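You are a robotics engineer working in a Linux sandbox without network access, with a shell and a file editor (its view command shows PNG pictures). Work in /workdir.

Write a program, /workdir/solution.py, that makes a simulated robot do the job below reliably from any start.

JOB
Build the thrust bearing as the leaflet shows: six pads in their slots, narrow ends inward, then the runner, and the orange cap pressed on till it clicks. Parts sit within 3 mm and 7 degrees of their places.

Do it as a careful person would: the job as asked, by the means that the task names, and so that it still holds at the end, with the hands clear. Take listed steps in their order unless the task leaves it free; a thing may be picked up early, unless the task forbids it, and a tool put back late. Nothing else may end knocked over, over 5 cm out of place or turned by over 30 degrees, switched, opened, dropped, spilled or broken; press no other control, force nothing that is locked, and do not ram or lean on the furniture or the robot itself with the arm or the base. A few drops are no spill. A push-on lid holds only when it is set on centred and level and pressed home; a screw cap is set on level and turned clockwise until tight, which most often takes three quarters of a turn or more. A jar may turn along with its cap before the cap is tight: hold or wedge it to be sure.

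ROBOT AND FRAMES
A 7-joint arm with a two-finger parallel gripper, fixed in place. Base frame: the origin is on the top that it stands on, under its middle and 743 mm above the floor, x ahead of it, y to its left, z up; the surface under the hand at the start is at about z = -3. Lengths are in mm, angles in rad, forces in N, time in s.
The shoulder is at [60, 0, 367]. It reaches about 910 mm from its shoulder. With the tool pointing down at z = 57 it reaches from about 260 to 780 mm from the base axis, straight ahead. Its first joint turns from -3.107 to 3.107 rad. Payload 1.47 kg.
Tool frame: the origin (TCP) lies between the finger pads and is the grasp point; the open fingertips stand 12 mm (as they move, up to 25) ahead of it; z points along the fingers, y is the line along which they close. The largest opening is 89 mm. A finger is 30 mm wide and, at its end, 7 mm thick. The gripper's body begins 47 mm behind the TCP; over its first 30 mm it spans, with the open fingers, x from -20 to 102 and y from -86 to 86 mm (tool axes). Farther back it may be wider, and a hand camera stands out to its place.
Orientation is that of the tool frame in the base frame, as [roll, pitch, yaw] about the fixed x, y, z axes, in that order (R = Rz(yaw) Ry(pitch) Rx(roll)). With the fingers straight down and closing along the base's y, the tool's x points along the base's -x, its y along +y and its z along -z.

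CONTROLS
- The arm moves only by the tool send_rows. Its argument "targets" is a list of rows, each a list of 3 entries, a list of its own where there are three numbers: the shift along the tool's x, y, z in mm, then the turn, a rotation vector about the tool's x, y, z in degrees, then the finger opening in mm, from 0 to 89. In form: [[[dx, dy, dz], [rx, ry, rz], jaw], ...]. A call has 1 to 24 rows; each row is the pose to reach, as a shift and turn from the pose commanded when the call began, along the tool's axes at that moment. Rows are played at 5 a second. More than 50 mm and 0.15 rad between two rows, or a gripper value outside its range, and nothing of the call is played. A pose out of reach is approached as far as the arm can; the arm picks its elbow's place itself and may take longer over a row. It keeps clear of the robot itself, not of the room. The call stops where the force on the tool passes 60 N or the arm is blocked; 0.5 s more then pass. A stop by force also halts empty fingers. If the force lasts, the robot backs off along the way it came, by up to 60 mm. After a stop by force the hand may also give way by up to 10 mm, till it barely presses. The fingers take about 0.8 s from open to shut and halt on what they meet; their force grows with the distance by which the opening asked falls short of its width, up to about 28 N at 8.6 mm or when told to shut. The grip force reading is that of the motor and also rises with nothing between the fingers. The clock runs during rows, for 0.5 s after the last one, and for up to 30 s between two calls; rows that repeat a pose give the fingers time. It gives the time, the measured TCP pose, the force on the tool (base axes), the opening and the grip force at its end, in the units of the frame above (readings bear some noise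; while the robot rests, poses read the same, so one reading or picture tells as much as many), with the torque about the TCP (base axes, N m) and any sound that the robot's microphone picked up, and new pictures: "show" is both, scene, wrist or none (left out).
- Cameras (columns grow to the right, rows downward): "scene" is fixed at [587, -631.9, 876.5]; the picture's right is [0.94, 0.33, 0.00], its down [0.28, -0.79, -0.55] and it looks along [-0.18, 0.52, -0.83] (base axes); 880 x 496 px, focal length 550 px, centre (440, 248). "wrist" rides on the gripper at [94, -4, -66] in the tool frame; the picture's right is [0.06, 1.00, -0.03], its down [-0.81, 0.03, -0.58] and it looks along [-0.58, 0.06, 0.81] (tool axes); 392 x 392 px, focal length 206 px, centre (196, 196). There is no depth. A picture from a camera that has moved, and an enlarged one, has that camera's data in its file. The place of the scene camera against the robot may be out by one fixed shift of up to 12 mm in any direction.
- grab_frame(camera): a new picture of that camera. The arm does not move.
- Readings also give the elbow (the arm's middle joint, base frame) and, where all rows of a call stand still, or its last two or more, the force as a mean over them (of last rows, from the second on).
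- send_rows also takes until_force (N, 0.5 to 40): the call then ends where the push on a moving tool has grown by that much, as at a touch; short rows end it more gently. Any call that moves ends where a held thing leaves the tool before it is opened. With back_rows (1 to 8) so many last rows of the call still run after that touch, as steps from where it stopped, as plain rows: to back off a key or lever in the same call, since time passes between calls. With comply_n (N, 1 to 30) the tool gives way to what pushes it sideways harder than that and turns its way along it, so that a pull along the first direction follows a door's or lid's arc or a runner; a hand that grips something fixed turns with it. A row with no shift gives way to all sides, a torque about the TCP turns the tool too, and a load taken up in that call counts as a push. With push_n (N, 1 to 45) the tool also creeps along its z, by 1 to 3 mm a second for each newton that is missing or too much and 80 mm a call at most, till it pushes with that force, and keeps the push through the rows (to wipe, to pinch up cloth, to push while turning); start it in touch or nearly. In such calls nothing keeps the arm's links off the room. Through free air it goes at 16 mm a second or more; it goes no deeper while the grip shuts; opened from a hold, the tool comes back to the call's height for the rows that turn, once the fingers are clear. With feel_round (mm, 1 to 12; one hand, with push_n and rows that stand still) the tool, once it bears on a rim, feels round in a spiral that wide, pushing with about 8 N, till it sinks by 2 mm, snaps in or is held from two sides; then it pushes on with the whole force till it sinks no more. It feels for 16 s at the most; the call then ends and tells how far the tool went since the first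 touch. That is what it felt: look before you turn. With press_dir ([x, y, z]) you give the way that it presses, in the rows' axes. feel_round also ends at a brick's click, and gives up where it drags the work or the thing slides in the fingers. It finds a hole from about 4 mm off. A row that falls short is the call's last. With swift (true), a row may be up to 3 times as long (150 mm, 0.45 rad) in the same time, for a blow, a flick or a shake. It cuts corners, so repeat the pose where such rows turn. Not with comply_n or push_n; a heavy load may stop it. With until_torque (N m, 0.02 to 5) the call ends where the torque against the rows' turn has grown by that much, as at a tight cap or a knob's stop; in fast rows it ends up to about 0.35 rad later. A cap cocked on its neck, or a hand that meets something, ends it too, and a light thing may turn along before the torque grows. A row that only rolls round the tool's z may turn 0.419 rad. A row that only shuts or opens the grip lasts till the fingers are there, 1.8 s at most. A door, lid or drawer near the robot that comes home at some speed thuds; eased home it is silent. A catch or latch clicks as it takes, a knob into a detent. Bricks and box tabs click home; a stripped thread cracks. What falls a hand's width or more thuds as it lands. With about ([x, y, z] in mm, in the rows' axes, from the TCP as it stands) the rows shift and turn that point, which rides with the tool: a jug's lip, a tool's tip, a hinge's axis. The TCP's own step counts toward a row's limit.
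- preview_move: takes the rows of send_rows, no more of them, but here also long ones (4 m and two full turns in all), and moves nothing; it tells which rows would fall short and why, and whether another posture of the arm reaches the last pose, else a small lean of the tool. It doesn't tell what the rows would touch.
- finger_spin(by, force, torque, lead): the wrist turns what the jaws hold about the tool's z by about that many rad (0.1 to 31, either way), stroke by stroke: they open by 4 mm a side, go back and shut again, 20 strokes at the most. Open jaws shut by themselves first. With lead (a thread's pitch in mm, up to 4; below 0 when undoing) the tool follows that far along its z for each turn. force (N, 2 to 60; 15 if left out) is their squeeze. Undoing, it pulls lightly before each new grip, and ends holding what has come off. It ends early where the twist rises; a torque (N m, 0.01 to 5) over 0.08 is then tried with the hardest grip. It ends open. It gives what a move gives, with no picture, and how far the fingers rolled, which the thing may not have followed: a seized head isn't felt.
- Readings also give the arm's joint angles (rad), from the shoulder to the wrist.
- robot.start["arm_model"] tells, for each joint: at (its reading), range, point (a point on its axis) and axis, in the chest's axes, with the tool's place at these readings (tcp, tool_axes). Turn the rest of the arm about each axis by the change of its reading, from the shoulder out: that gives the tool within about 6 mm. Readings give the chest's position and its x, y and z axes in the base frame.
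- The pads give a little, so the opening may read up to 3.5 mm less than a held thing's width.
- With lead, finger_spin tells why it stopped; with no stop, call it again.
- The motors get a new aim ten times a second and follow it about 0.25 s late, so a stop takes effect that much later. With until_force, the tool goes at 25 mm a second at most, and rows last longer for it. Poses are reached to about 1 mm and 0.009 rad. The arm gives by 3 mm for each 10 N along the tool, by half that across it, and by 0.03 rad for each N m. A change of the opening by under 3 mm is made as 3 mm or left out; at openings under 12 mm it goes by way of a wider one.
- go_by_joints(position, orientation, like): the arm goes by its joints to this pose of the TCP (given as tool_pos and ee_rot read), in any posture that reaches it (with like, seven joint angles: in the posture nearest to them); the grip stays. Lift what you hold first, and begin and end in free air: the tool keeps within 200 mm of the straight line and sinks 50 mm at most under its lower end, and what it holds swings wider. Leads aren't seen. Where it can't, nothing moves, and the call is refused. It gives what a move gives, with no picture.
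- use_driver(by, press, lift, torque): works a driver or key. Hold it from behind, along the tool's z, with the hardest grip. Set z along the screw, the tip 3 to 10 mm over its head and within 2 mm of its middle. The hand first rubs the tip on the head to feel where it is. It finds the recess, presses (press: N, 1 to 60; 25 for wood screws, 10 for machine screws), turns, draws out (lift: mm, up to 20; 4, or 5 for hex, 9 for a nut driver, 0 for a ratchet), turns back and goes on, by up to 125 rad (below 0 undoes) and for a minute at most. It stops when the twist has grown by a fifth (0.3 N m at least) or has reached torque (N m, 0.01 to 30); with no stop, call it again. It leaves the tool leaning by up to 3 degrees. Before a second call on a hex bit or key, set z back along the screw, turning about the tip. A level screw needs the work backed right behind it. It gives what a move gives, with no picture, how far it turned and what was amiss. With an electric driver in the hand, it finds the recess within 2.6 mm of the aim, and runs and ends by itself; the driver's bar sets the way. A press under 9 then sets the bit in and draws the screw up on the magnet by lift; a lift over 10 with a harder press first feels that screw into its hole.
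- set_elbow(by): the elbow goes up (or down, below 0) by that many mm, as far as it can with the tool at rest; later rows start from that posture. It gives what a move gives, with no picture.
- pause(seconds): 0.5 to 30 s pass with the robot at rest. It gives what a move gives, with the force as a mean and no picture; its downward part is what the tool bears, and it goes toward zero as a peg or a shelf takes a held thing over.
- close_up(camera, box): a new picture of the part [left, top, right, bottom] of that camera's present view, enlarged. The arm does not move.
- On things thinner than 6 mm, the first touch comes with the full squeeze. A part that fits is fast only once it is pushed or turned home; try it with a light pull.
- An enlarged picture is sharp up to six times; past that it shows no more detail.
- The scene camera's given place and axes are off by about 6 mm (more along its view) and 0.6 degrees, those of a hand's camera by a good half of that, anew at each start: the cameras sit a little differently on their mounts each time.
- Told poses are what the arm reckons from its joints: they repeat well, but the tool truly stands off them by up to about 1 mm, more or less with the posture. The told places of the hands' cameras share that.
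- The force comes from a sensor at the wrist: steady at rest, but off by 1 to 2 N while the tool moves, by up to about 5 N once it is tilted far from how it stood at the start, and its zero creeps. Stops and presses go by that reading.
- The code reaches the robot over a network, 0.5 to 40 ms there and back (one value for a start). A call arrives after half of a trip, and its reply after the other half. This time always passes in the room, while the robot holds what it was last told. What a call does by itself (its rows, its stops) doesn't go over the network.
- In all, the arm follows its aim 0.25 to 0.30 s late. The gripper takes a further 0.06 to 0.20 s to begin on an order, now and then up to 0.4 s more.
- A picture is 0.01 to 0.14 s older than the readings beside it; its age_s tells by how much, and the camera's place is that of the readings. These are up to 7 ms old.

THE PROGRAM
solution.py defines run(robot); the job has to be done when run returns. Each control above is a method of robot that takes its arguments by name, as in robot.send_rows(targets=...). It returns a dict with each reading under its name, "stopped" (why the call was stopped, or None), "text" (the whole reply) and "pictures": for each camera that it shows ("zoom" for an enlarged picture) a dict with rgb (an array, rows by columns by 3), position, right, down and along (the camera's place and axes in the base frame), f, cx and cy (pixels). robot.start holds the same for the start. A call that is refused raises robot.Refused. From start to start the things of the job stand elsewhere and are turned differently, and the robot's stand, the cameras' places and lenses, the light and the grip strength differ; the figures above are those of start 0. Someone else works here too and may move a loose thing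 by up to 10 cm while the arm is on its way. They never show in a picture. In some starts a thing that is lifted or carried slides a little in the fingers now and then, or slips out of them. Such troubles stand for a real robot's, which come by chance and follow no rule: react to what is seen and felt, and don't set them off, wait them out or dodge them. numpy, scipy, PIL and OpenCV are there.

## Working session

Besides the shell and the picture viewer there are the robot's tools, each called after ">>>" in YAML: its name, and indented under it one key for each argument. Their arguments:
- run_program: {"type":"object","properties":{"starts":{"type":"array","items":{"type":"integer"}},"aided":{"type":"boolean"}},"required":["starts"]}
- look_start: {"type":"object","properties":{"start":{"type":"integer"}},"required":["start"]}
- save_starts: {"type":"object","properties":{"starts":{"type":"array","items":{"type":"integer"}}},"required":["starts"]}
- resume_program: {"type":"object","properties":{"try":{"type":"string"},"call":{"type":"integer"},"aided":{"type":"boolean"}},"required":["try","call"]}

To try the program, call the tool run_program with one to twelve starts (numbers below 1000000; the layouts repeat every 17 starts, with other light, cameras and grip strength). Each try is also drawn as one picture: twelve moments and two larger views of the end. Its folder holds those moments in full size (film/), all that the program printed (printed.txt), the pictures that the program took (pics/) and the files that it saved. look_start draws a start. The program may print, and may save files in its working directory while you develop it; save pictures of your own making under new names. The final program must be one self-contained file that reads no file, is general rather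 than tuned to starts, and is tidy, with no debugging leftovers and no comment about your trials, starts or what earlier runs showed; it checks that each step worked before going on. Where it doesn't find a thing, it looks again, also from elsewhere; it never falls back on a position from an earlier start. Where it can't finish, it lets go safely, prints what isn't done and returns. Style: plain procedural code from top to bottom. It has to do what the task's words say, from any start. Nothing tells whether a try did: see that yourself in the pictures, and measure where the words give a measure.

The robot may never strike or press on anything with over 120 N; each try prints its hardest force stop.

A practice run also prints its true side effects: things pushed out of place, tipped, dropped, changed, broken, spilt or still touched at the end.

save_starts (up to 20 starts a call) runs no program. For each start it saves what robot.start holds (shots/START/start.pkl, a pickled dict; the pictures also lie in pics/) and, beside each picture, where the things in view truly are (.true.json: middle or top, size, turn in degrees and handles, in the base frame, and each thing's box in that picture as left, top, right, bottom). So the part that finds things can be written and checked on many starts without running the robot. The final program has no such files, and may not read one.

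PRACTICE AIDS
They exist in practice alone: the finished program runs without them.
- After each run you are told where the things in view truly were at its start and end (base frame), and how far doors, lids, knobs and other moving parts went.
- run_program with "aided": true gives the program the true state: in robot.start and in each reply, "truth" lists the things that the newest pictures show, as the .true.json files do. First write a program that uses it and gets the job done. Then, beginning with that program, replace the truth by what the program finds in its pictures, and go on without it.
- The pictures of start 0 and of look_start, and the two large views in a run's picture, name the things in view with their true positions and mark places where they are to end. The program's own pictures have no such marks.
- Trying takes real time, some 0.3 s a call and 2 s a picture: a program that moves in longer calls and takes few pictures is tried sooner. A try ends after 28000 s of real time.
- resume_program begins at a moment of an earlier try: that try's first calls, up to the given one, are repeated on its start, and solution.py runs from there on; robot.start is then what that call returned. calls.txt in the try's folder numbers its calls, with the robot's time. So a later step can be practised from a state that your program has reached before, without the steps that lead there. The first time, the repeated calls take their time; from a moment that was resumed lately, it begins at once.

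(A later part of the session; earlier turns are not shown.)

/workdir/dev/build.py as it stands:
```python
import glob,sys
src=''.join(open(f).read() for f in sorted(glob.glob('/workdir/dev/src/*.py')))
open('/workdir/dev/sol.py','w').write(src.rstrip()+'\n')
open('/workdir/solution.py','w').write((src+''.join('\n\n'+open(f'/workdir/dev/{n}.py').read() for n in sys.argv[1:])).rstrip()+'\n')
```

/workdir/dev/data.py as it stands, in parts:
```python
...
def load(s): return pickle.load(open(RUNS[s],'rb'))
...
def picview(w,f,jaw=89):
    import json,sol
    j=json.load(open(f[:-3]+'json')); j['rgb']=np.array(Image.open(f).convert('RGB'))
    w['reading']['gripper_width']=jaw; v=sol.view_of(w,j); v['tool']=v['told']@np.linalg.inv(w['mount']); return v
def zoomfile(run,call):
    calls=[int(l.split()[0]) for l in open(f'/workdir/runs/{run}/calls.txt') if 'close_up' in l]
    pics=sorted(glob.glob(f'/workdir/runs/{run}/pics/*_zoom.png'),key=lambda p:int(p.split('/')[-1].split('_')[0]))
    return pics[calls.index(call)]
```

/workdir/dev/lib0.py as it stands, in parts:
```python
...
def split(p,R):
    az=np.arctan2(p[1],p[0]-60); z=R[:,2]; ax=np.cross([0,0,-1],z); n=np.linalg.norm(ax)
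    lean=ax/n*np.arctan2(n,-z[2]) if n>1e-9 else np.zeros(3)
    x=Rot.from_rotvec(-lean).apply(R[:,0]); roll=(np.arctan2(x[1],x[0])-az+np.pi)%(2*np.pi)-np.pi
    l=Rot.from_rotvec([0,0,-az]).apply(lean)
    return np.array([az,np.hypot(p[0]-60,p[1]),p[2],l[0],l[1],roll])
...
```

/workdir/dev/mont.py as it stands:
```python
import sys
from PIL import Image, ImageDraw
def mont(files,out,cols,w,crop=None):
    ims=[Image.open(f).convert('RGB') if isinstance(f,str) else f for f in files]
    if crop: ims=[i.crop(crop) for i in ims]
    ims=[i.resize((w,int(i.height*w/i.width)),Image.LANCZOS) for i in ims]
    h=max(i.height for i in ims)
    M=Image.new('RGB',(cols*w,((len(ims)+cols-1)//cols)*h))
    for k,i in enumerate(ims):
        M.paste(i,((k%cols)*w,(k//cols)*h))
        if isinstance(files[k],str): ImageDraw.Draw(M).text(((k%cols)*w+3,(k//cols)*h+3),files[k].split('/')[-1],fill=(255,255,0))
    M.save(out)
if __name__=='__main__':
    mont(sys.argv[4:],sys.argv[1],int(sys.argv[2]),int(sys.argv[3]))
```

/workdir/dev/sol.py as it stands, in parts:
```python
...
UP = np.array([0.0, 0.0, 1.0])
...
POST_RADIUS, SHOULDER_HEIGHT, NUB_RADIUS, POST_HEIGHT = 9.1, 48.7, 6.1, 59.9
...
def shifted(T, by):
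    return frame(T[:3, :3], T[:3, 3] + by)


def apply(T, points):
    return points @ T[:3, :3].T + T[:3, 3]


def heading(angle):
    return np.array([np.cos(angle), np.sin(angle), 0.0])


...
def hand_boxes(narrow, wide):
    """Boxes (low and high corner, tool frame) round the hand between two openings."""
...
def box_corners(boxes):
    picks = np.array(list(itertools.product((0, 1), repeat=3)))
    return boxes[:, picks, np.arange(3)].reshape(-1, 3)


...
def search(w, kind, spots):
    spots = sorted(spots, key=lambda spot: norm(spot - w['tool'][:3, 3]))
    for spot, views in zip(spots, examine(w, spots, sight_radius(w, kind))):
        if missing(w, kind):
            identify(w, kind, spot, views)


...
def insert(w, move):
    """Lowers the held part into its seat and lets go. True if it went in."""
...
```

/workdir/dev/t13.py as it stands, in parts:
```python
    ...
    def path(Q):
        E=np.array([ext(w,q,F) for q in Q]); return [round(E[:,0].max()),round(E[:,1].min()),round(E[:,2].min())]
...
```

```bash
cd /workdir && python3 - <<'E'
import glob,re
rows=[]
for f in sorted(glob.glob('runs/0[23][23]_start*/log.txt')):
    cur=None
    for l in open(f):
        m=re.search(r'PLAN [\d.]+ pad .* w(\d+) cost([\d.]+) lean(\d+)/(\d+) camx(-?[\d.]+) -> SEAT',l)
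        if 'PLAN' in l or 'RESCUE' in l: cur=None
        if m: cur=[f.split('/')[1],int(m[1]),float(m[2]),int(m[4]),float(m[5]),[]]; rows.append(cur)
        m=re.search(r' lower (None|-?[\d.]+)',l)
        if m and cur: cur[5].append(m[1])
print(len(rows))
import numpy as np
z=[float(r[5][0]) for r in rows if r[3]<=2 and r[5] and r[5][0]!='None']
print('upright',len(z),np.percentile(z,[0,5,50,95,100]))
for r in sorted(rows,key=lambda r:(r[3],r[4])):
    if r[3]>2: print(r)
E
```

```text
230
upright 143 [-0.7 -0.4  0.   0.5  7.2]
['022_start107', 42, 2.2, 5, -1.0, ['-0.1']]
['022_start111', 42, 1.2, 5, -1.0, ['None']]
['023_start114', 42, 1.1, 5, -1.0, ['0.1']]
['023_start116', 42, 1.5, 5, -1.0, ['-0.2']]
['023_start118', 42, 1.1, 5, -1.0, ['0.0']]
['023_start123', 42, 1.1, 5, -1.0, ['-0.2']]
['023_start123', 42, 1.2, 5, -1.0, ['0.1']]
['033_start1058', 42, 1.1, 5, -1.0, ['-0.0']]
['033_start1058', 42, 1.3, 5, -1.0, ['0.1']]
['033_start119', 42, 1.0, 5, -1.0, ['-0.0']]
['022_start109', 38, 1.8, 5, -0.9, ['-0.1']]
['023_start115', 38, 4.6, 5, 0.9, ['0.0']]
['022_start104', 42, 1.0, 5, 1.0, ['0.0']]
['022_start108', 42, 2.4, 5, 1.0, ['-0.1']]
['023_start115', 42, 1.2, 5, 1.0, ['0.1']]
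['023_start116', 42, 1.1, 5, 1.0, ['-0.7']]
['023_start124', 42, 2.2, 5, 1.0, ['0.4']]
['033_start1050', 42, 1.0, 5, 1.0, ['-0.1']]
['033_start1050', 42, 1.3, 5, 1.0, ['5.4', '-0.3']]
['033_start120', 42, 1.1, 5, 1.0, ['0.1']]
['022_start102', 42, 2.4, 10, -1.0, ['0.8']]
['022_start108', 42, 1.6, 10, -1.0, []]
['023_start119', 42, 1.9, 10, -1.0, ['0.3']]
['023_start125', 42, 1.6, 10, -1.0, ['-0.5']]
['033_start1003', 42, 2.2, 10, -1.0, ['0.4']]
['033_start119', 42, 1.6, 10, -1.0, ['0.3']]
['022_start104', 42, 1.4, 10, 1.0, ['0.1']]
['022_start106', 42, 1.5, 10, 1.0, ['0.3']]
['023_start121', 42, 1.4, 10, 1.0, ['0.0']]
['033_start1054', 42, 1.7, 10, 1.0, ['0.2']]
['033_start1071', 42, 2.0, 10, 1.0, ['-0.1']]
['022_start103', 42, 2.0, 15, -1.0, []]
['033_start1004', 42, 2.1, 15, -1.0, ['0.0']]
['033_start1054', 42, 2.1, 15, -1.0, ['0.1']]
['033_start1072', 42, 2.1, 15, -1.0, ['-0.5']]
['033_start120', 42, 2.3, 15, -1.0, ['-0.4']]
['022_start113', 42, 1.8, 15, 1.0, ['-0.3']]
['033_start1014', 42, 1.8, 15, 1.0, ['-0.2']]
['033_start1099', 42, 1.8, 15, 1.0, ['-0.3']]
['022_start103', 42, 2.0, 20, -0.9, ['0.4']]
['023_start117', 42, 1.7, 20, -0.9, ['0.7']]
['033_start1003', 42, 1.8, 25, -0.9, ['-0.3']]
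['023_start122', 38, 3.3, 25, 0.8, ['-0.0']]
['022_start105', 42, 2.0, 25, 0.9, ['-0.2']]
['023_start123', 42, 2.0, 25, 0.9, ['0.1']]
['022_start113', 42, 2.0, 30, -0.9, ['0.4']]
['022_start108', 42, 4.1, 30, 0.9, ['-0.1']]
['033_start1003', 42, 5.1, 35, -0.8, ['2.6', '2.7', '2.6', '2.8', '0.9']]
['033_start1071', 42, 5.1, 35, -0.8, ['2.3', '2.4', '1.2']]
['033_start1099', 42, 3.7, 35, -0.8, ['0.9']]
['022_start102', 42, 5.1, 35, 0.8, ['0.1']]
['022_start113', 42, 3.3, 35, 0.8, ['-0.4']]
['023_start122', 42, 4.6, 35, 0.8, ['-0.5']]
['033_start119', 42, 5.1, 35, 0.8, ['-0.2']]
['033_start120', 42, 4.3, 35, 0.8, ['-0.3']]
['023_start119', 42, 4.2, 40, -0.8, ['0.1']]
['033_start1014', 42, 4.2, 40, -0.8, ['-0.1']]
['033_start1054', 42, 4.2, 40, -0.8, ['0.4']]
['033_start1050', 42, 4.6, 40, 0.8, ['-0.3']]
['033_start1071', 42, 4.2, 40, 0.8, ['0.2']]
['022_start103', 28, 5.6, 45, 0.0, ['None']]
['022_start108', 42, 5.3, 45, 0.7, ['-0.2']]
['022_start103', 28, 4.4, 50, -0.0, []]
['022_start103', 28, 4.4, 50, -0.0, ['-0.1']]
['033_start1004', 28, 4.4, 50, -0.0, ['0.2']]
['033_start1072', 28, 4.4, 50, -0.0, ['-0.1']]
['033_start120', 28, 4.5, 50, -0.0, ['None']]
['023_start116', 42, 3.9, 55, -0.6, ['None', 'None', 'None', 'None', '-0.6']]
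['022_start102', 28, 4.8, 55, 0.0, ['0.4']]
['022_start104', 28, 4.7, 55, -0.0, ['0.0']]
['022_start112', 28, 4.7, 55, 0.0, ['-0.1']]
['023_start121', 28, 4.7, 55, -0.0, ['-0.3']]
['033_start1071', 28, 4.7, 55, -0.0, ['0.0']]
['022_start104', 42, 5.5, 65, -0.4, ['0.6']]
['023_start121', 42, 5.5, 65, -0.4, ['0.1']]
```

```bash
cd /workdir && cat dev/src/70_plan.py; grep -n "def hand_boxes" -A22 dev/src/*.py | cut -d- -f3- | head -60
```

```text
# ---------------------------------------------------------------- choosing grips

def pinches_of(kind):
    """The ways to pinch a part: closing direction, the patch halfway between the fingers, width, cost."""
    steps = np.linspace(-1, 1, 9)
    if kind != 'pad':
        low, high, radius = dict(cap=(0, CAP_HEIGHT - 1.5, CAP_RADIUS),
                                 runner=(RUNNER_DISC, RUNNER_HEIGHT, HUB_RADIUS))[kind]
        axis = lattice([0], [0], np.linspace(low, high, 9))
        return [(heading(yaw * DEG), axis, 2 * radius, 0) for yaw in range(0, 180, 15)]
    inner, corner, outer = [np.array([x, y, PAD_HEIGHT / 2]) for x, y in PAD_OUTLINE]
    edge = lattice([0], [0], steps * (PAD_HEIGHT / 2 - 0.5))
    end = lattice([(inner[0] + outer[0]) / 2], steps * outer[1], edge[:, 2] + PAD_HEIGHT / 2)
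    normal = np.cross(UP, unit(corner - inner))
    across = 2 * corner[1] * normal[1]
    slant = edge + corner * [1, -1, 1] + normal * across / 2
    tab = lattice(5 * steps, [0], [(PAD_HEIGHT - TAB_DEPTH) / 2])
    face = lattice(3 * steps, 5 * steps, [PAD_HEIGHT / 2])
    return [(heading(np.pi / 2), edge + corner * [1, 0, 1], 2 * corner[1], 0),
            (heading(0), end, outer[0] - inner[0], 0),
            (normal, slant, across, 0.5), (normal * [1, -1, 1], slant * [1, -1, 1], across, 0.5),
            *[(UP, face + [x, y, 0], PAD_HEIGHT, 1) for x, y in ((-11, 0), (4, 11), (4, -11))],
            (UP, tab, PAD_HEIGHT + TAB_DEPTH, 1.5),
            (heading(np.pi / 2), lattice(6 * steps, [0], 1.5 * steps - 5), 6.0, 2)]


def rough_pinches(part):
    """Likewise, right across a part as it lies, in any level direction. It may turn in such a pinch."""
    corners = np.vstack([solid.reshape(-1, 3) for solid in solids_of(part['kind'], 1)])
    middle, pinches = corners[corners[:, 2] >= 0].mean(0), []
    for yaw in range(0, 180, 15):
        closing, *plane = turn(UP * yaw * DEG) @ part['pose'][:3, :3]
        depths = (corners - middle) @ closing
        patch = lattice([depths.min() + np.ptp(depths) / 2], [-5, 0, 5], [-4, 0, 4]) @ [closing, *plane]
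        pinches.append((closing, middle + patch, np.ptp(depths), np.ptp(depths) / 10))
    return pinches


def under_finger(points, tips):
    """For each place of the fingertip, how far inside the finger's outline each point lies (tool axes)."""
    from_tip = points - tips[:, None]
    return np.minimum(15 - np.abs(from_tip[..., 0]), -from_tip[..., 2])


def grips_of(kind, pinches, scale):
    """Tool poses in a part's frame, with the width held and a cost for a poor purchase."""
    outline = shape_of(solids_of(kind, scale), 2)['points']
    asides = [0, 4.5, -4.5, 8, -8] + [10.5, -10.5, 13, -13, 16, -16] * (kind != 'runner')
    tips = lattice(asides, [0], np.array([7, 4.5, 2.5, 0, -3]) * scale)
    angles = range(60, 121, 5) if kind == 'runner' else range(0, 360, 5)
    tools, widths, costs = [], [], []
    for closing, patch, width, cost in pinches:
        patch, width = patch * scale, width * scale
        middle = patch.mean(0)
        flat = np.linalg.matrix_rank(patch - middle, 0.01) == 2
        jutting = outline[np.abs((outline - middle) @ closing) > width / 2 + 0.5]
        approach = unit(np.cross(closing, UP if abs(closing[2]) < 0.5 else heading(0)))
        for angle, y in itertools.product(angles, (closing, -closing)):
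            z = turn(closing * angle * DEG) @ approach
            R = np.column_stack([np.cross(y, z), y, z])
            covered = ramp(under_finger((patch - middle) @ R, tips), 1, 3.5).mean(1) ** (0.5 if flat else 1)
            usable = (covered > 0.38) & (under_finger((jutting - middle) @ R, tips) < -1.2).all(1)
            for tip, share in zip(tips[usable], covered[usable]):
                tools.append(frame(R, middle + R @ (tip - tip_reach(width) * UP)))
                widths.append(width)
                costs.append(cost + 4 * (1 - share) ** 2 + (tip[0] / 14) ** 2)
    return dict(tool=np.array(tools), width=np.array(widths), cost=np.array(costs))


def lean_cost(w, pose, tools, widths):
    """The cost of the slant of these grips on a part; infinite where the hand would meet the bench."""
    heights = pose[2] @ tools
    costs = (np.arccos(np.clip(-heights[:, 2], -1, 1)) / (40 * DEG)) ** 2
    for width in np.unique(widths):
        same = np.flatnonzero((widths == width) & (costs < 3))
        corners = box_corners(hand_boxes(width, width + RELEASE_SPREAD))
        lowest = (heights[same, :3] @ corners.T).min(1) + heights[same, 3]
        costs[same[lowest < w['floor'] + LEAST_GAP]] = np.inf
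    return np.where(costs < 3, costs, np.inf)


def backed(tool, distance=32):
    return tool @ frame(p=[0, 0, -distance])


def things_near(w, place, but):
    """Points on the boards, the carrier and the other parts that a hand at a place could meet."""
    foot = [FOOT_RADIUS * heading(a) - 14 * UP for a in np.arange(0, 6.28, 0.06)]
    carrier = np.vstack([w['shapes']['carrier']['skin'], np.array(foot) * w['scale']])
    points = np.vstack([w['boards'], apply(w['carrier'], carrier)] + [
        apply(part['pose'], w['shapes'][part['kind']]['skin']) for part in w['loose'] if part is not but])
    distance = norm(points - place, axis=1)
    return np.vstack([balls_at(points[distance < 55], 0),
                      balls_at(points[(distance >= 55) & (distance < 190)][::7], 4)])


def way_out(w, tool):
    return [tool, backed(tool), raised(w, backed(tool))]


def tightness(w, tool, width, spread, things, limit=np.inf):
    """The cost of how little room the hand has to grip or let go; infinite if it is over the limit."""
    boxes, cost = hand_boxes(width, width + spread), 0
    for back in (0, 14, 32):
        gap = hand_gap(w, boxes, backed(tool, back), things)
        cost = max(cost, max(0, 3.5 - gap) ** 2 / 2)
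        if gap < LEAST_GAP or cost >= limit:
            return np.inf
    room = min(box_gap(boxes, T, w['room']) for T in way_out(w, tool) + [shifted(tool, 14 * UP)])
    return cost + 2 * max(0, 1 - room / 20) ** 2 if room > 2 else np.inf


def can_reach(w, tool):
    postures = (posture(w, T) for T in way_out(w, tool))
    return all(joints is not None and arm_gap(w, joints, w['room']) > 0 for joints in postures)


def best_move(w, part, goals, limit, spread=GRIP_SPREAD):
    """The cheapest grip, if any is under the limit, that takes a part to one of the goal poses."""
    grips, widths, costs = w['grips'][part['kind']].values()
    rests = [goal[2].round(3).tobytes() for goal in goals]
    leans = {rest: lean_cost(w, goal, grips, widths) for rest, goal in dict(zip(rests, goals)).items()}
    bounds = costs + lean_cost(w, part['pose'], grips, widths) + [leans[rest] for rest in rests]
    here = things_near(w, middle_of(w, part), part)
    there = [things_near(w, goal[:3, 3], part) for goal in goals]
    best = None
    for k in np.argsort(bounds.min(0)):
        if bounds[:, k].min() >= limit:
            break
        grip, width, tool = grips[k], widths[k], part['pose'] @ grips[k]
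        taking = tightness(w, tool, width, spread, here, limit - bounds[:, k].min())
        if np.isinf(taking):
            continue
        taking += 2 * sum(far < 12 and off < 0.4 for far, off in (apart(tool, bad) for bad in w['failed']))
        for j in np.argsort([-np.sum(tool[:3, :3] * (goal @ grip)[:3, :3]) for goal in goals]):
            cost = bounds[j, k] + taking
            if cost < limit:
                cost += tightness(w, goals[j] @ grip, width, RELEASE_SPREAD, there[j], limit - cost)
            if cost < limit and not can_reach(w, tool):
                break
            if cost < limit and can_reach(w, goals[j] @ grip):
                best = dict(part=part, grip=grip, width=width, spread=spread, goal=goals[j], cost=cost)
                limit = 0.85 * cost - 0.1
    return best


def free_spot(w, part):
    """The place on the mat with the most room round it, within easy reach."""
    places = plan_grid(w['middle'], 360, 30, w['floor']).reshape(-1, 3)
    things = [w['boards'][::20], w['room'][::5, :3]]
    things += [[middle_of(w, other)] for other in w['loose'] if other is not part]
    room = norm((places[:, None] - np.vstack(things))[..., :2], axis=2).min(1)
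    room = np.minimum(room, norm(places - w['carrier'][:3, 3], axis=1) - 70)
    reach = norm((places - w['shoulder'])[:, :2], axis=1)
    score = np.minimum(room, 150) - np.abs(reach - 490) / 3 - 5 * (beyond_mat(w, places) + 110).clip(0)
    return places[score.argmax()]


def layovers(w, part):
    """Sets of poses on the free mat in which to take a part anew, each with the cost still to come."""
    shape, spot = w['shapes'][part['kind']], free_spot(w, part)
    rests = rests_of(part['kind'], shape)
    on_edge = [R for R in rests if abs(R[2, 2]) < 0.02]
    if part['kind'] == 'pad':
        on_edge = [R for R in on_edge if R[2, 0] > 0]
        tipping = [R @ turn(UP * angle * DEG) for R in on_edge for angle in (-25, 25)]
    else:
        on_edge, tipping = [R @ spin for R in on_edge for spin in spun([np.eye(3)], 30)], []
    sets = [(3, [np.eye(3)]), (8, [R for R in rests if 0.5 < R[2, 2] < 0.99]), (14, on_edge), (22, tipping),
            (30, [R for R in rests if R[2, 2] < -0.99]), (40, [part['pose'][:3, :3]])]
    return [(cost, [frame(R, spot - (shape['corners'] @ R[2]).min() * UP) for R in spun(rotations, 30)])
            for cost, rotations in sets if rotations]


def leads_on(w, part, pose, aims):
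    """Whether laying a part in that pose changes something and lets it be taken on to one of the aims."""
    distance, angle = apart(part['pose'], pose)
    if distance < 25 and angle < 20 * DEG:
        return False
    later = dict(w, loose=[other for other in w['loose'] if other is not part])
    return any(best_move(later, dict(part, pose=pose), poses, 8) for poses in aims)


def on_carrier(w, part):
    return norm((middle_of(w, part) - w['carrier'][:3, 3])[:2]) < FOOT_RADIUS * w['scale']


def parts_to_take(w, kind):
    """The loose parts of a kind, the upright ones first. Any that lie on the carrier must go first."""
    parts = [part for part in w['loose'] if part['kind'] == kind]
    parts.sort(key=lambda part: -part['pose'][2, 2])
    return [part for part in parts if on_carrier(w, part)] or parts


def plan(w, seats, spread):
    """The best move of a loose part into one of the seats, or else to a layover.

    A runner that lies askew on the pads goes to the mat first, so that they can be checked.
    """
    kind = seats[0]['kind']
    parts = parts_to_take(w, kind)
    turns = [np.eye(3)] if kind == 'pad' else spun([np.eye(3)], 30)
    goals = [w['carrier'] @ seat['pose'] @ frame(R) for seat in seats for R in turns]
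    options = [(0, goals, part) for part in parts]
    options += [(*layover, part) for part in parts for layover in layovers(w, part)]
    best, limit = None, np.inf
    for to_come, poses, part in sorted(options, key=lambda option: option[0]):
        barred = poses is goals and kind == 'runner' and on_carrier(w, part)
        move = to_come < limit and not barred and best_move(w, part, poses, limit - to_come, spread)
        aims = [option[1] for option in options if option[2] is part and option[0] < to_come]
        while move and aims and not leads_on(w, part, move['goal'], aims[::-1]):
            poses = [pose for pose in poses if pose is not move['goal']]
            move = poses and best_move(w, part, poses, limit - to_come, spread)
        if move:
            best, limit = dict(move, seat=None, rough=False), to_come + 0.85 * move['cost'] - 0.1
            if poses is goals:
                best['goal'] = inv(w['carrier']) @ move['goal']
                best['seat'] = min(seats, key=lambda seat: apart(seat['pose'], best['goal'])[0])
    return best


def plan_rescue(w, kind):
    """A move that fetches a hemmed-in part to the free mat, with any hold and less room to spare."""
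    for part in parts_to_take(w, kind):
        pinches = pinches_of(kind) + (rough_pinches(part) if kind != 'runner' else [])
        bold = dict(w, grips={kind: grips_of(kind, pinches, w['scale'])}, room=w['room'] - [0, 0, 0, 7])
        move = best_move(bold, part, layovers(w, part)[-1][1], np.inf, TIGHT_SPREAD)
        if move:
            return dict(move, seat=None, rough=True)
    return None


dev/src/20_shapes.py:136:def hand_boxes(narrow, wide):
    """Boxes (low and high corner, tool frame) round the hand between two openings."""
    a, b, tip = narrow / 2, wide / 2, max(tip_reach(narrow), tip_reach(wide))
    finger = np.array([[(-15, a, tip - 38), (15, b + 6.5, tip)],
                       [(-7.5, a, tip - 38), (7.5, b + 12.5, tip - 6)],
                       [(-15, a, tip - 50), (15, b + 20, tip - 37)],
                       [(-11, a, tip - 90), (11, b + 47, tip - 46)]])
    body = [[(-24, -48, -75), (27, 48, -37)], [(-56, -52, -240), (40, 52, -66)],
            [(55, -22, -100), (112, 22, -45)], [(20, -10, -125), (75, 10, -68)]]
    return np.concatenate([finger, np.sort(finger * [1, -1, 1], axis=1), body])


def boxes_round(solids):
    return np.array([(solid.min((0, 1)), solid.max((0, 1))) for solid in solids])


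def box_corners(boxes):
    picks = np.array(list(itertools.product((0, 1), repeat=3)))
    return boxes[:, picks, np.arange(3)].reshape(-1, 3)


def box_gap(boxes, tool, balls):
    """Least distance from the hand's boxes to balls given as x, y, z, radius."""
```

```bash
cd /workdir && export OMP_NUM_THREADS=1 OPENBLAS_NUM_THREADS=1; ls runs/033_start1003/*.pkl; sed -n '262,272p' runs/033_start1003/calls.txt; ls runs/033_start1003/ | grep -E 'o2[67]'; cat dev/data.py | head -60; grep -n "def hand_gap" -A16 dev/src/*.py | cut -d- -f3-; grep -n "def tip_reach" -A6 dev/src/*.py | cut -d- -f3-
```

```text
runs/033_start1003/d070_map.pkl
runs/033_start1003/d355_plan.pkl
262 461.5 s send_rows
263 463.0 s go_by_joints
264 464.1 s pause
265 464.1 s close_up
266 464.2 s close_up
267 468.3 s send_rows
268 468.3 s close_up
269 468.4 s close_up
270 469.5 s send_rows
271 471.7 s send_rows
272 474.1 s send_rows
o265_held.jpg
o266_car.jpg
o268_held.jpg
o269_car.jpg
o276_held.jpg
o277_car.jpg
o279_held.jpg
import sys; sys.path.insert(0,'/workdir/dev')
import pickle,glob,numpy as np
from PIL import Image, ImageDraw
from mont import mont
RUNS={int(p.split('start')[1].split('/')[0]):p for p in sorted(glob.glob('/workdir/runs/01[123]_start*/log.pkl'))}
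def load(s): return pickle.load(open(RUNS[s],'rb'))
def label(a,t):
    i=Image.fromarray(np.ascontiguousarray(a).astype(np.uint8)).convert('RGB'); ImageDraw.Draw(i).text((3,3),str(t),fill=(255,255,0),font_size=max(12,i.width//20)); return i
def world(p):
    import sol
    w=pickle.load(open(glob.glob(p)[-1],'rb'))['w']; w['shapes']={}
    for k in ('pad','runner','cap','carrier','rails'): sol.model(w,k)
    w['grips']={k:sol.grips_of(k,sol.pinches_of(k),w['scale']) for k in ('pad','runner','cap')}
    return w
def ps(T): return f"{T[:3,3].round(1)} yaw{np.degrees(np.arctan2(T[1,0],T[0,0])):.0f} tilt{np.degrees(np.arccos(np.clip(T[2,2],-1,1))):.0f}"
np.set_printoptions(suppress=True,precision=2,linewidth=200)
def picview(w,f,jaw=89):
    import json,sol
    j=json.load(open(f[:-3]+'json')); j['rgb']=np.array(Image.open(f).convert('RGB'))
    w['reading']['gripper_width']=jaw; v=sol.view_of(w,j); v['tool']=v['told']@np.linalg.inv(w['mount']); return v
def zoomfile(run,call):
    calls=[int(l.split()[0]) for l in open(f'/workdir/runs/{run}/calls.txt') if 'close_up' in l]
    pics=sorted(glob.glob(f'/workdir/runs/{run}/pics/*_zoom.png'),key=lambda p:int(p.split('/')[-1].split('_')[0]))
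    return pics[calls.index(call)]
dev/src/40_arm.py:64:def hand_gap(w, boxes, tool, balls):
    bench = apply(tool, box_corners(boxes))[:, 2].min() - w['floor']
    return min(box_gap(boxes, tool, balls), bench)


def note(w, reading):
    """Keeps the newest reading, and whether the cap's click has been heard."""
    w['reading'], w['tool'] = reading, pose_of(reading)
    w['clicked'] |= any(word in str(reading.get('heard')) for word in ('click', 'snap'))
    return reading


def rows_to(w, poses, jaw):
    steps = [inv(w['tool']) @ T for T in poses]
    return [[T[:3, 3].tolist(), (turn_vector(T[:3, :3]) / DEG).tolist(), float(jaw)] for T in steps]


dev/src/20_shapes.py:131:def tip_reach(jaw):
    """How far the fingertips stand ahead of the TCP; they ride on 55 mm links."""
    return np.sqrt(55 ** 2 - (jaw / 2 - 9) ** 2) - 30


def hand_boxes(narrow, wide):
    """Boxes (low and high corner, tool frame) round the hand between two openings."""
```

```bash
cd /workdir && export OMP_NUM_THREADS=1 OPENBLAS_NUM_THREADS=1; cat > dev/t15.py <<'E'
import sys; sys.path.insert(0,'/workdir/dev')
from data import *
import sol,re
from sol import *
def cases():
    for f in sorted(glob.glob('runs/0[23][23]_start*/log.txt')):
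        cur=None; run=f.split('/')[1]
        for l in open(f):
            m=re.search(r'PLAN [\d.]+ pad .* w(\d+) cost([\d.]+) lean(\d+)/(\d+) camx(-?[\d.]+) -> SEAT',l)
            if 'PLAN' in l or 'RESCUE' in l: cur=None
            if m and int(m[4])>=20 and float(m[5])<-0.3: cur=(int(m[1]),int(m[4]),float(m[5]),float(m[2]))
            if ' held True' in l: call=int(l[1:].split()[0])
            m=re.search(r' lower (-?[\d.]+)',l)
            if m and cur: yield run,call,cur,float(m[1]); cur=None
for run,call,cur,left in cases():
    w=pickle.load(open(glob.glob(f'runs/{run}/d*_map.pkl')[0],'rb'))['w']
    v=picview(w,zoomfile(run,call),cur[0]*w['scale'])
    T=shifted(v['tool'],(-(9.1*w['scale']+5)+left)*UP)
    s=w['scale']
    rim=apply(w['carrier'],np.array([NUB_RADIUS*heading(a)+POST_HEIGHT*UP for a in np.arange(0,6.28,.1)])*s)
    P=apply(inv(T),rim); k=P[:,2].argmin()
    boxes=hand_boxes(cur[0]*s,cur[0]*s)
    low=apply(T,box_corners(boxes))[:,2].min()-w['carrier'][2,3]
    print(run,call,cur,left,'post top in tool',P[k].round(1),'finger low',low.round(1),'down',T[2,:3])
E
python3 dev/t15.py
```

```text
022_start103 278 (42, 20, -0.9, 2.0) 0.4 post top in tool [61.8 -0.4 -9.7] finger low -2.0 down [ 0.34  0.   -0.94]
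022_start104 332 (42, 65, -0.4, 5.5) 0.6 post top in tool [57.  -0.1 42. ] finger low 2.4 down [ 0.91  0.   -0.42]
022_start113 498 (42, 30, -0.9, 2.0) 0.4 post top in tool [67.3  0.7  2.5] finger low -5.8 down [ 0.53  0.01 -0.85]
023_start116 269 (42, 55, -0.6, 3.9) -0.6 post top in tool [152.2 172.6 126.3] finger low -20.6 down [ 0.82  0.   -0.58]
023_start117 269 (42, 20, -0.9, 1.7) 0.7 post top in tool [ 64.5  -1.1 -11.1] finger low -1.4 down [ 0.34  0.01 -0.94]
023_start119 230 (42, 40, -0.8, 4.2) 0.1 post top in tool [60.1  0.5 10.1] finger low 5.0 down [ 0.63  0.   -0.77]
023_start121 322 (42, 65, -0.4, 5.5) 0.1 post top in tool [57.   0.3 41.1] finger low 1.8 down [ 0.91  0.   -0.42]
033_start1003 237 (42, 25, -0.9, 1.8) -0.3 post top in tool [72.6  0.7 -9.3] finger low -3.8 down [ 0.42  0.   -0.91]
033_start1003 268 (42, 35, -0.8, 5.1) 2.6 post top in tool [60.1 -0.1  6.3] finger low 3.8 down [ 0.6  -0.01 -0.8 ]
033_start1014 266 (42, 40, -0.8, 4.2) -0.1 post top in tool [66.2 -1.4 11.9] finger low -5.4 down [ 0.65 -0.   -0.76]
033_start1054 268 (42, 40, -0.8, 4.2) 0.4 post top in tool [60.  -1.1 10.5] finger low 5.3 down [ 0.63 -0.   -0.77]
033_start1071 237 (42, 35, -0.8, 5.1) 2.3 post top in tool [59.6  2.3  7.7] finger low 4.7 down [ 0.61 -0.01 -0.79]
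033_start1099 291 (42, 35, -0.8, 3.7) 0.9 post top in tool [69.2  0.5  8. ] finger low -5.1 down [ 0.57 -0.01 -0.82]
```

View /workdir/runs/033_start1003/o269_car.jpg

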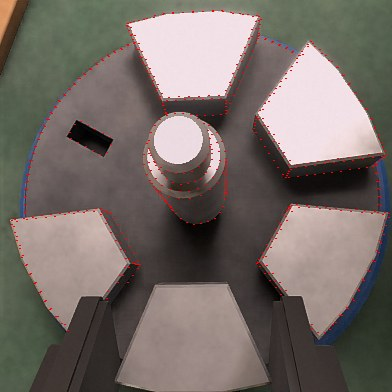

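```bash
cd /workdir && export OMP_NUM_THREADS=1 OPENBLAS_NUM_THREADS=1; python3 dev/build.py; python3 dev/lint.py; wc solution.py; grep -nE "open\(|pickle|truth|import |print\(" solution.py; awk 'length>115' solution.py | wc -l; md5sum solution.py; cp solution.py dev/solution_final_a.py
```

```text
unused: []
long lines: []
 1782 10876 83249 solution.py
10:import itertools
12:import cv2
13:import numpy as np
14:from numpy.linalg import inv, norm
15:from scipy import ndimage
16:from scipy.optimize import least_squares
17:from scipy.spatial import ConvexHull
18:from scipy.spatial.transform import Rotation
1766:        print('Nothing is done: the carrier could not be found and measured.')
1771:        print(f'Stopped, as a move was refused: {refusal}')
1778:        print('Not in place: ' + ', '.join(todo) + '.')
1780:        print('All parts are in place, but the cap was not heard to click.')
1782:        print('The bearing is built.')
0
3f09f9fab112b31174207661418d8581  solution.py
```

>>> run_program:
  starts: [2000,2001,2002,2003,2004,2005,2006,2007,2008,2009,2010,2011]

```text
start 2000: the program ran to its end; ended at 759 s after 470 calls; force stops 0; side effects: none; picture: runs/034_start2000/film.png
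truly, at the start (base frame, mm): pad carrier middle [435.0, -57.0, 39.0], turned -25.0 degrees; thrust pad middle [226.0, -27.0, 9.0], turned -77.0 degrees; thrust pad middle [273.0, 44.0, 18.0], turned -171.0 degrees; thrust pad middle [330.0, 84.0, 18.0], turned -159.0 degrees; thrust pad middle [352.0, 165.0, 8.0], turned -27.0 degrees; thrust pad middle [334.0, 39.0, 19.0], turned 138.0 degrees; thrust pad middle [448.0, 72.0, 9.0], turned -115.0 degrees; carbon runner middle [648.0, -127.0, 24.0], turned -117.0 degrees; orange keeper cap middle [630.0, -273.0, 5.0], turned 35.0 degrees; runner board middle [584.0, -158.0, 3.0], turned -40.0 degrees; pad board middle [304.0, 65.0, 7.0], turned -42.0 degrees
truly, at the end (base frame, mm): pad carrier middle [435.0, -57.0, 39.0], turned -25.0 degrees; thrust pad middle [471.0, -73.0, 27.0], turned -25.0 degrees; thrust pad middle [439.0, -96.0, 27.0], turned -85.0 degrees; thrust pad middle [403.0, -79.0, 27.0], turned -145.0 degrees; carbon runner middle [435.0, -57.0, 53.0], turned -120.0 degrees; orange keeper cap middle [435.0, -57.0, 78.0], turned 42.0 degrees; runner board middle [584.0, -158.0, 3.0], turned -40.0 degrees; pad board middle [304.0, 65.0, 7.0], turned -42.0 degrees
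The bearing is built.

start 2001: the program ran to its end; ended at 1094 s after 700 calls; force stops 0; side effects: none; picture: runs/034_start2001/film.png
truly, at the start (base frame, mm): pad carrier middle [446.0, 259.0, 34.0], turned 81.0 degrees; thrust pad middle [637.0, 444.0, 13.0], turned -54.0 degrees; thrust pad middle [644.0, 261.0, 13.0], turned -74.0 degrees; thrust pad middle [194.0, 401.0, 3.0], turned 55.0 degrees; thrust pad middle [604.0, 386.0, 13.0], turned -100.0 degrees; thrust pad middle [586.0, 327.0, 14.0], turned 18.0 degrees; thrust pad middle [559.0, 293.0, 13.0], turned -14.0 degrees; carbon runner middle [232.0, 254.0, 18.0], turned -178.0 degrees; orange keeper cap middle [713.0, 301.0, 9.0], turned 111.0 degrees; pad board middle [625.0, 339.0, 1.0], turned -162.0 degrees; runner board middle [225.0, 283.0, -3.0], turned -173.0 degrees
truly, at the end (base frame, mm): pad carrier middle [446.0, 259.0, 34.0], turned 81.0 degrees; thrust pad middle [409.0, 245.0, 21.0], turned -159.0 degrees; thrust pad middle [440.0, 219.0, 21.0], turned -99.0 degrees; thrust pad middle [477.0, 234.0, 21.0], turned -39.0 degrees; thrust pad middle [483.0, 274.0, 21.0], turned 21.0 degrees; thrust pad middle [415.0, 285.0, 21.0], turned 142.0 degrees; carbon runner middle [446.0, 260.0, 49.0], turned 173.0 degrees; orange keeper cap middle [446.0, 259.0, 74.0], turned 108.0 degrees
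The bearing is built.

start 2002: the program ran to its end; ended at 1001 s after 565 calls; force stops 0; side effects: none; picture: runs/034_start2002/film.png
truly, at the start (base frame, mm): pad carrier middle [227.0, -436.0, 34.0], turned 40.0 degrees; thrust pad middle [460.0, -534.0, 3.0], turned -103.0 degrees; thrust pad middle [373.0, -627.0, 14.0], turned 151.0 degrees; thrust pad middle [389.0, -725.0, 6.0], turned 50.0 degrees; thrust pad middle [327.0, -570.0, 13.0], turned 109.0 degrees; thrust pad middle [303.0, -588.0, 14.0], turned 153.0 degrees; thrust pad middle [302.0, -679.0, 13.0], turned 118.0 degrees; carbon runner middle [20.0, -384.0, 18.0], turned -37.0 degrees; orange keeper cap middle [99.0, -259.0, 10.0], turned 100.0 degrees; pad board middle [339.0, -608.0, 2.0], turned 151.0 degrees; runner board middle [65.0, -333.0, -3.0], turned 145.0 degrees
truly, at the end (base frame, mm): pad carrier middle [227.0, -436.0, 34.0], turned 40.0 degrees; thrust pad middle [234.0, -475.0, 21.0], turned -80.0 degrees; thrust pad middle [257.0, -411.0, 21.0], turned 39.0 degrees; thrust pad middle [264.0, -450.0, 21.0], turned -21.0 degrees; thrust pad middle [221.0, -398.0, 21.0], turned 99.0 degrees; carbon runner middle [227.0, -436.0, 48.0], turned -30.0 degrees; orange keeper cap middle [227.0, -436.0, 73.0], turned 98.0 degrees
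The bearing is built.

start 2003: the program ran to its end; ended at 701 s after 460 calls; force stops 0; side effects: none; picture: runs/034_start2003/film.png
truly, at the start (base frame, mm): pad carrier middle [479.0, -199.0, 33.0], turned 172.0 degrees; thrust pad middle [778.0, -117.0, 4.0], turned -176.0 degrees; thrust pad middle [734.0, -210.0, 12.0], turned 14.0 degrees; thrust pad middle [784.0, -281.0, 11.0], turned -68.0 degrees; thrust pad middle [599.0, -154.0, 11.0], turned 20.0 degrees; thrust pad middle [656.0, -230.0, 12.0], turned -166.0 degrees; thrust pad middle [660.0, -108.0, 1.0], turned 158.0 degrees; carbon runner middle [287.0, -288.0, 16.0], turned -87.0 degrees; orange keeper cap middle [265.0, -127.0, 8.0], turned 116.0 degrees
truly, at the end (base frame, mm): pad carrier middle [480.0, -199.0, 33.0], turned 172.0 degrees; thrust pad middle [456.0, -230.0, 20.0], turned -128.0 degrees; thrust pad middle [504.0, -167.0, 20.0], turned 52.0 degrees; thrust pad middle [519.0, -204.0, 20.0], turned -7.0 degrees; thrust pad middle [441.0, -193.0, 20.0], turned 172.0 degrees; thrust pad middle [465.0, -162.0, 20.0], turned 112.0 degrees; carbon runner middle [480.0, -199.0, 47.0], turned -93.0 degrees; orange keeper cap middle [480.0, -199.0, 72.0], turned 103.0 degrees; pad board middle [695.0, -220.0, 0.0], turned -166.0 degrees; runner board middle [274.0, -222.0, -5.0], turned -162.0 degrees
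The bearing is built.

start 2004: the program ran to its end; ended at 643 s after 407 calls; force stops 0; side effects: none; picture: runs/034_start2004/film.png
truly, at the start (base frame, mm): pad carrier middle [515.0, -202.0, 34.0], turned 178.0 degrees; thrust pad middle [652.0, -59.0, 1.0], turned -178.0 degrees; thrust pad middle [357.0, -117.0, 12.0], turned -17.0 degrees; thrust pad middle [771.0, -259.0, 13.0], turned -146.0 degrees; thrust pad middle [330.0, -167.0, 12.0], turned 4.0 degrees; thrust pad middle [382.0, -183.0, 13.0], turned -1.0 degrees; thrust pad middle [763.0, -41.0, 2.0], turned 74.0 degrees; carbon runner middle [727.0, -117.0, 18.0], turned -91.0 degrees; orange keeper cap middle [714.0, -267.0, 9.0], turned 131.0 degrees; pad board middle [341.0, -182.0, 0.0], turned -1.0 degrees; thrust bearing leaflet middle [512.0, -427.0, 123.0], turned 177.0 degrees; blue work shorts middle [100.0, -292.0, 25.0], its own corners (two of the hem, then the upper outer ends) [[108.0, -243.0, -8.0], [-10.0, -257.0, -8.0], [-15.0, -366.0, -5.0], [135.0, -382.0, -7.0]], the middle of its top edge [26.0, -318.0, -8.0], 18% lying open; runner board middle [700.0, -177.0, -4.0], turned 0.0 degrees
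truly, at the end (base frame, mm): pad carrier middle [515.0, -202.0, 34.0], turned 178.0 degrees; thrust pad middle [496.0, -166.0, 21.0], turned 118.0 degrees; thrust pad middle [556.0, -203.0, 21.0], turned -2.0 degrees; thrust pad middle [493.0, -237.0, 21.0], turned -122.0 degrees; thrust pad middle [536.0, -168.0, 21.0], turned 58.0 degrees; thrust pad middle [534.0, -238.0, 21.0], turned -62.0 degrees; carbon runner middle [515.0, -202.0, 49.0], turned -103.0 degrees; orange keeper cap middle [515.0, -202.0, 74.0], turned 122.0 degrees; pad board middle [341.0, -182.0, 0.0], turned -1.0 degrees; runner board middle [700.0, -177.0, -4.0], turned 0.0 degrees
The bearing is built.

start 2005: the program ran to its end; ended at 1005 s after 663 calls; force stops 0; side effects: none; picture: runs/034_start2005/film.png
truly, at the start (base frame, mm): pad carrier middle [503.0, 192.0, 38.0], turned -13.0 degrees; thrust pad middle [284.0, 100.0, 17.0], turned -6.0 degrees; thrust pad middle [329.0, 146.0, 16.0], turned -116.0 degrees; thrust pad middle [257.0, 194.0, 16.0], turned 114.0 degrees; thrust pad middle [366.0, 91.0, 17.0], turned 174.0 degrees; thrust pad middle [373.0, 154.0, 17.0], turned -6.0 degrees; thrust pad middle [340.0, 213.0, 16.0], turned 40.0 degrees; carbon runner middle [652.0, 66.0, 22.0], turned 172.0 degrees; orange keeper cap middle [770.0, 212.0, 14.0], turned -94.0 degrees; valve strainer middle [165.0, 482.0, 37.0], turned -2.0 degrees; pad board middle [332.0, 158.0, 5.0], turned -6.0 degrees; thrust bearing leaflet middle [534.0, 428.0, 128.0], turned -6.0 degrees
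truly, at the end (base frame, mm): pad carrier middle [505.0, 193.0, 38.0], turned -13.0 degrees; thrust pad middle [544.0, 184.0, 25.0], turned -13.0 degrees; thrust pad middle [516.0, 155.0, 25.0], turned -70.0 degrees; thrust pad middle [466.0, 203.0, 25.0], turned 167.0 degrees; thrust pad middle [493.0, 232.0, 25.0], turned 107.0 degrees; thrust pad middle [477.0, 164.0, 25.0], turned -132.0 degrees; carbon runner middle [504.0, 193.0, 53.0], turned 169.0 degrees; orange keeper cap middle [505.0, 193.0, 78.0], turned -67.0 degrees; pad board middle [332.0, 158.0, 5.0], turned -6.0 degrees; runner board middle [673.0, 157.0, 0.0], turned -13.0 degrees
The bearing is built.

start 2006: the program ran to its end; ended at 1321 s after 831 calls; force stops 0; side effects: none; picture: runs/034_start2006/film.png
truly, at the start (base frame, mm): pad carrier middle [438.0, -165.0, 43.0], turned -48.0 degrees; thrust pad middle [230.0, -21.0, 20.0], turned 57.0 degrees; thrust pad middle [282.0, 82.0, 20.0], turned -27.0 degrees; thrust pad middle [368.0, 120.0, 20.0], turned 53.0 degrees; thrust pad middle [335.0, -25.0, 20.0], turned -95.0 degrees; thrust pad middle [427.0, 10.0, 20.0], turned -167.0 degrees; thrust pad middle [367.0, 25.0, 20.0], turned -32.0 degrees; carbon runner middle [666.0, -237.0, 24.0], turned -110.0 degrees; orange keeper cap middle [569.0, -412.0, 5.0], turned 135.0 degrees; pad board middle [333.0, 15.0, 7.0], turned -43.0 degrees
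truly, at the end (base frame, mm): pad carrier middle [438.0, -165.0, 43.0], turned -48.0 degrees; thrust pad middle [424.0, -206.0, 29.0], turned -108.0 degrees; thrust pad middle [467.0, -198.0, 29.0], turned -49.0 degrees; carbon runner middle [438.0, -165.0, 59.0], turned -120.0 degrees; orange keeper cap middle [438.0, -165.0, 86.0], turned 148.0 degrees; runner board middle [602.0, -271.0, 2.0], turned -38.0 degrees
The bearing is built.

start 2007: the program ran to its end; ended at 676 s after 427 calls; force stops 0; side effects: none; picture: runs/034_start2007/film.png
truly, at the start (base frame, mm): pad carrier middle [461.0, -267.0, 33.0], turned -55.0 degrees; thrust pad middle [474.0, -380.0, 12.0], turned 57.0 degrees; thrust pad middle [342.0, -4.0, 2.0], turned 56.0 degrees; thrust pad middle [609.0, -401.0, 12.0], turned 92.0 degrees; thrust pad middle [511.0, -473.0, 12.0], turned 148.0 degrees; thrust pad middle [595.0, -457.0, 13.0], turned -68.0 degrees; thrust pad middle [314.0, -58.0, 13.0], turned -133.0 degrees; carbon runner middle [428.0, -130.0, 18.0], turned -147.0 degrees; orange keeper cap middle [295.0, -93.0, 10.0], turned 98.0 degrees; valve strainer middle [495.0, 169.0, 31.0], turned -46.0 degrees; runner board middle [382.0, -107.0, -3.0], turned -48.0 degrees
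truly, at the end (base frame, mm): pad carrier middle [461.0, -267.0, 33.0], turned -55.0 degrees; thrust pad middle [439.0, -236.0, 21.0], turned 125.0 degrees; thrust pad middle [445.0, -302.0, 21.0], turned -115.0 degrees; thrust pad middle [483.0, -299.0, 21.0], turned -55.0 degrees; thrust pad middle [423.0, -271.0, 21.0], turned -175.0 degrees; carbon runner middle [461.0, -267.0, 47.0], turned -172.0 degrees; orange keeper cap middle [461.0, -267.0, 71.0], turned 86.0 degrees; runner board middle [382.0, -107.0, -3.0], turned -48.0 degrees; pad board middle [580.0, -421.0, 1.0], turned -68.0 degrees
The bearing is built.

start 2008: the program ran to its end; ended at 766 s after 459 calls; force stops 0; side effects: none; picture: runs/034_start2008/film.png
truly, at the start (base frame, mm): pad carrier middle [452.0, 227.0, 35.0], turned 0.0 degrees; thrust pad middle [154.0, 142.0, 2.0], turned -13.0 degrees; thrust pad middle [270.0, 227.0, 12.0], turned -71.0 degrees; thrust pad middle [260.0, 137.0, 13.0], turned -130.0 degrees; thrust pad middle [203.0, 289.0, 13.0], turned 4.0 degrees; thrust pad middle [316.0, 228.0, 14.0], turned -3.0 degrees; thrust pad middle [334.0, 357.0, 2.0], turned 153.0 degrees; carbon runner middle [653.0, 238.0, 17.0], turned 85.0 degrees; orange keeper cap middle [749.0, 245.0, 4.0], turned 110.0 degrees; pad board middle [274.0, 230.0, 1.0], turned -3.0 degrees; valve strainer middle [142.0, 569.0, 30.0], turned -37.0 degrees
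truly, at the end (base frame, mm): pad carrier middle [452.0, 227.0, 35.0], turned 0.0 degrees; thrust pad middle [473.0, 191.0, 22.0], turned -60.0 degrees; thrust pad middle [472.0, 263.0, 22.0], turned 60.0 degrees; thrust pad middle [493.0, 227.0, 22.0], turned 0.0 degrees; carbon runner middle [452.0, 227.0, 50.0], turned 75.0 degrees; orange keeper cap middle [452.0, 227.0, 76.0], turned 107.0 degrees; runner board middle [648.0, 202.0, -4.0], turned -7.0 degrees; pad board middle [274.0, 230.0, 1.0], turned -3.0 degrees
The bearing is built.

start 2009: the program ran to its end; ended at 1194 s after 717 calls; force stops 0; side effects: none; picture: runs/034_start2009/film.png
truly, at the start (base frame, mm): pad carrier middle [518.0, -59.0, 43.0], turned -37.0 degrees; thrust pad middle [357.0, 65.0, 18.0], turned -167.0 degrees; thrust pad middle [408.0, -22.0, 19.0], turned 137.0 degrees; thrust pad middle [441.0, 226.0, 8.0], turned 152.0 degrees; thrust pad middle [249.0, 36.0, 19.0], turned -55.0 degrees; thrust pad middle [441.0, 148.0, 18.0], turned -118.0 degrees; thrust pad middle [417.0, 74.0, 19.0], turned -120.0 degrees; carbon runner middle [740.0, -129.0, 24.0], turned -59.0 degrees; orange keeper cap middle [661.0, -56.0, 15.0], turned -124.0 degrees; pad board middle [378.0, 70.0, 7.0], turned -35.0 degrees; thrust bearing leaflet middle [752.0, 130.0, 129.0], turned -32.0 degrees; valve strainer middle [431.0, 442.0, 34.0], turned -78.0 degrees
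truly, at the end (base frame, mm): pad carrier middle [518.0, -59.0, 43.0], turned -37.0 degrees; thrust pad middle [478.0, -76.0, 29.0], turned -157.0 degrees; thrust pad middle [559.0, -42.0, 29.0], turned 23.0 degrees; thrust pad middle [553.0, -86.0, 29.0], turned -37.0 degrees; thrust pad middle [513.0, -103.0, 29.0], turned -97.0 degrees; carbon runner middle [519.0, -59.0, 59.0], turned -46.0 degrees; orange keeper cap middle [518.0, -59.0, 86.0], turned -134.0 degrees; runner board middle [677.0, -134.0, 1.0], turned -29.0 degrees; pad board middle [378.0, 70.0, 7.0], turned -35.0 degrees
The bearing is built.

start 2010: the program ran to its end; ended at 691 s after 456 calls; force stops 0; side effects: none; picture: runs/034_start2010/film.png
truly, at the start (base frame, mm): pad carrier middle [355.0, -410.0, 33.0], turned 99.0 degrees; thrust pad middle [641.0, -359.0, 13.0], turned 17.0 degrees; thrust pad middle [595.0, -371.0, 15.0], turned 82.0 degrees; thrust pad middle [589.0, -496.0, 13.0], turned -78.0 degrees; thrust pad middle [500.0, -349.0, 13.0], turned -49.0 degrees; thrust pad middle [512.0, -382.0, 14.0], turned 161.0 degrees; thrust pad middle [466.0, -423.0, 13.0], turned 148.0 degrees; carbon runner middle [152.0, -383.0, 19.0], turned 172.0 degrees; orange keeper cap middle [217.0, -251.0, 11.0], turned -6.0 degrees; pad board middle [548.0, -394.0, 2.0], turned 161.0 degrees
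truly, at the end (base frame, mm): pad carrier middle [355.0, -410.0, 33.0], turned 99.0 degrees; thrust pad middle [385.0, -386.0, 21.0], turned 39.0 degrees; thrust pad middle [350.0, -373.0, 21.0], turned 99.0 degrees; thrust pad middle [391.0, -424.0, 21.0], turned -21.0 degrees; thrust pad middle [326.0, -435.0, 21.0], turned -141.0 degrees; thrust pad middle [362.0, -448.0, 21.0], turned -81.0 degrees; carbon runner middle [355.0, -411.0, 47.0], turned -179.0 degrees; orange keeper cap middle [355.0, -410.0, 71.0], turned -2.0 degrees; pad board middle [548.0, -394.0, 2.0], turned 161.0 degrees; runner board middle [142.0, -322.0, -2.0], turned 167.0 degrees
The bearing is built.

start 2011: the program ran to its end; ended at 708 s after 456 calls; force stops 0; side effects: none; picture: runs/034_start2011/film.png
truly, at the start (base frame, mm): pad carrier middle [514.0, -218.0, 38.0], turned 174.0 degrees; thrust pad middle [654.0, -120.0, 18.0], turned -47.0 degrees; thrust pad middle [605.0, -311.0, 8.0], turned 136.0 degrees; thrust pad middle [785.0, -216.0, 8.0], turned 165.0 degrees; thrust pad middle [751.0, -114.0, 8.0], turned 78.0 degrees; thrust pad middle [635.0, -208.0, 19.0], turned -163.0 degrees; thrust pad middle [695.0, -268.0, 18.0], turned 5.0 degrees; carbon runner middle [306.0, -295.0, 23.0], turned -170.0 degrees; orange keeper cap middle [419.0, -303.0, 15.0], turned -150.0 degrees; runner board middle [326.0, -245.0, 2.0], turned -172.0 degrees; blue work shorts middle [100.0, -350.0, 32.0], its own corners (two of the hem, then the upper outer ends) [[107.0, -301.0, -1.0], [-11.0, -316.0, -1.0], [-13.0, -426.0, 2.0], [137.0, -439.0, 0.0]], the middle of its top edge [26.0, -377.0, -1.0], 18% lying open; thrust bearing leaflet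 middle [508.0, -464.0, 130.0], turned -176.0 degrees
truly, at the end (base frame, mm): pad carrier middle [476.0, -140.0, 38.0], turned 174.0 degrees; thrust pad middle [499.0, -110.0, 26.0], turned 54.0 degrees; thrust pad middle [461.0, -106.0, 26.0], turned 114.0 degrees; thrust pad middle [492.0, -176.0, 26.0], turned -66.0 degrees; thrust pad middle [515.0, -145.0, 26.0], turned -6.0 degrees; carbon runner middle [477.0, -140.0, 52.0], turned -160.0 degrees; orange keeper cap middle [476.0, -140.0, 77.0], turned -160.0 degrees; pad board middle [673.0, -197.0, 7.0], turned -164.0 degrees; runner board middle [326.0, -245.0, 2.0], turned -172.0 degrees
The bearing is built.
```

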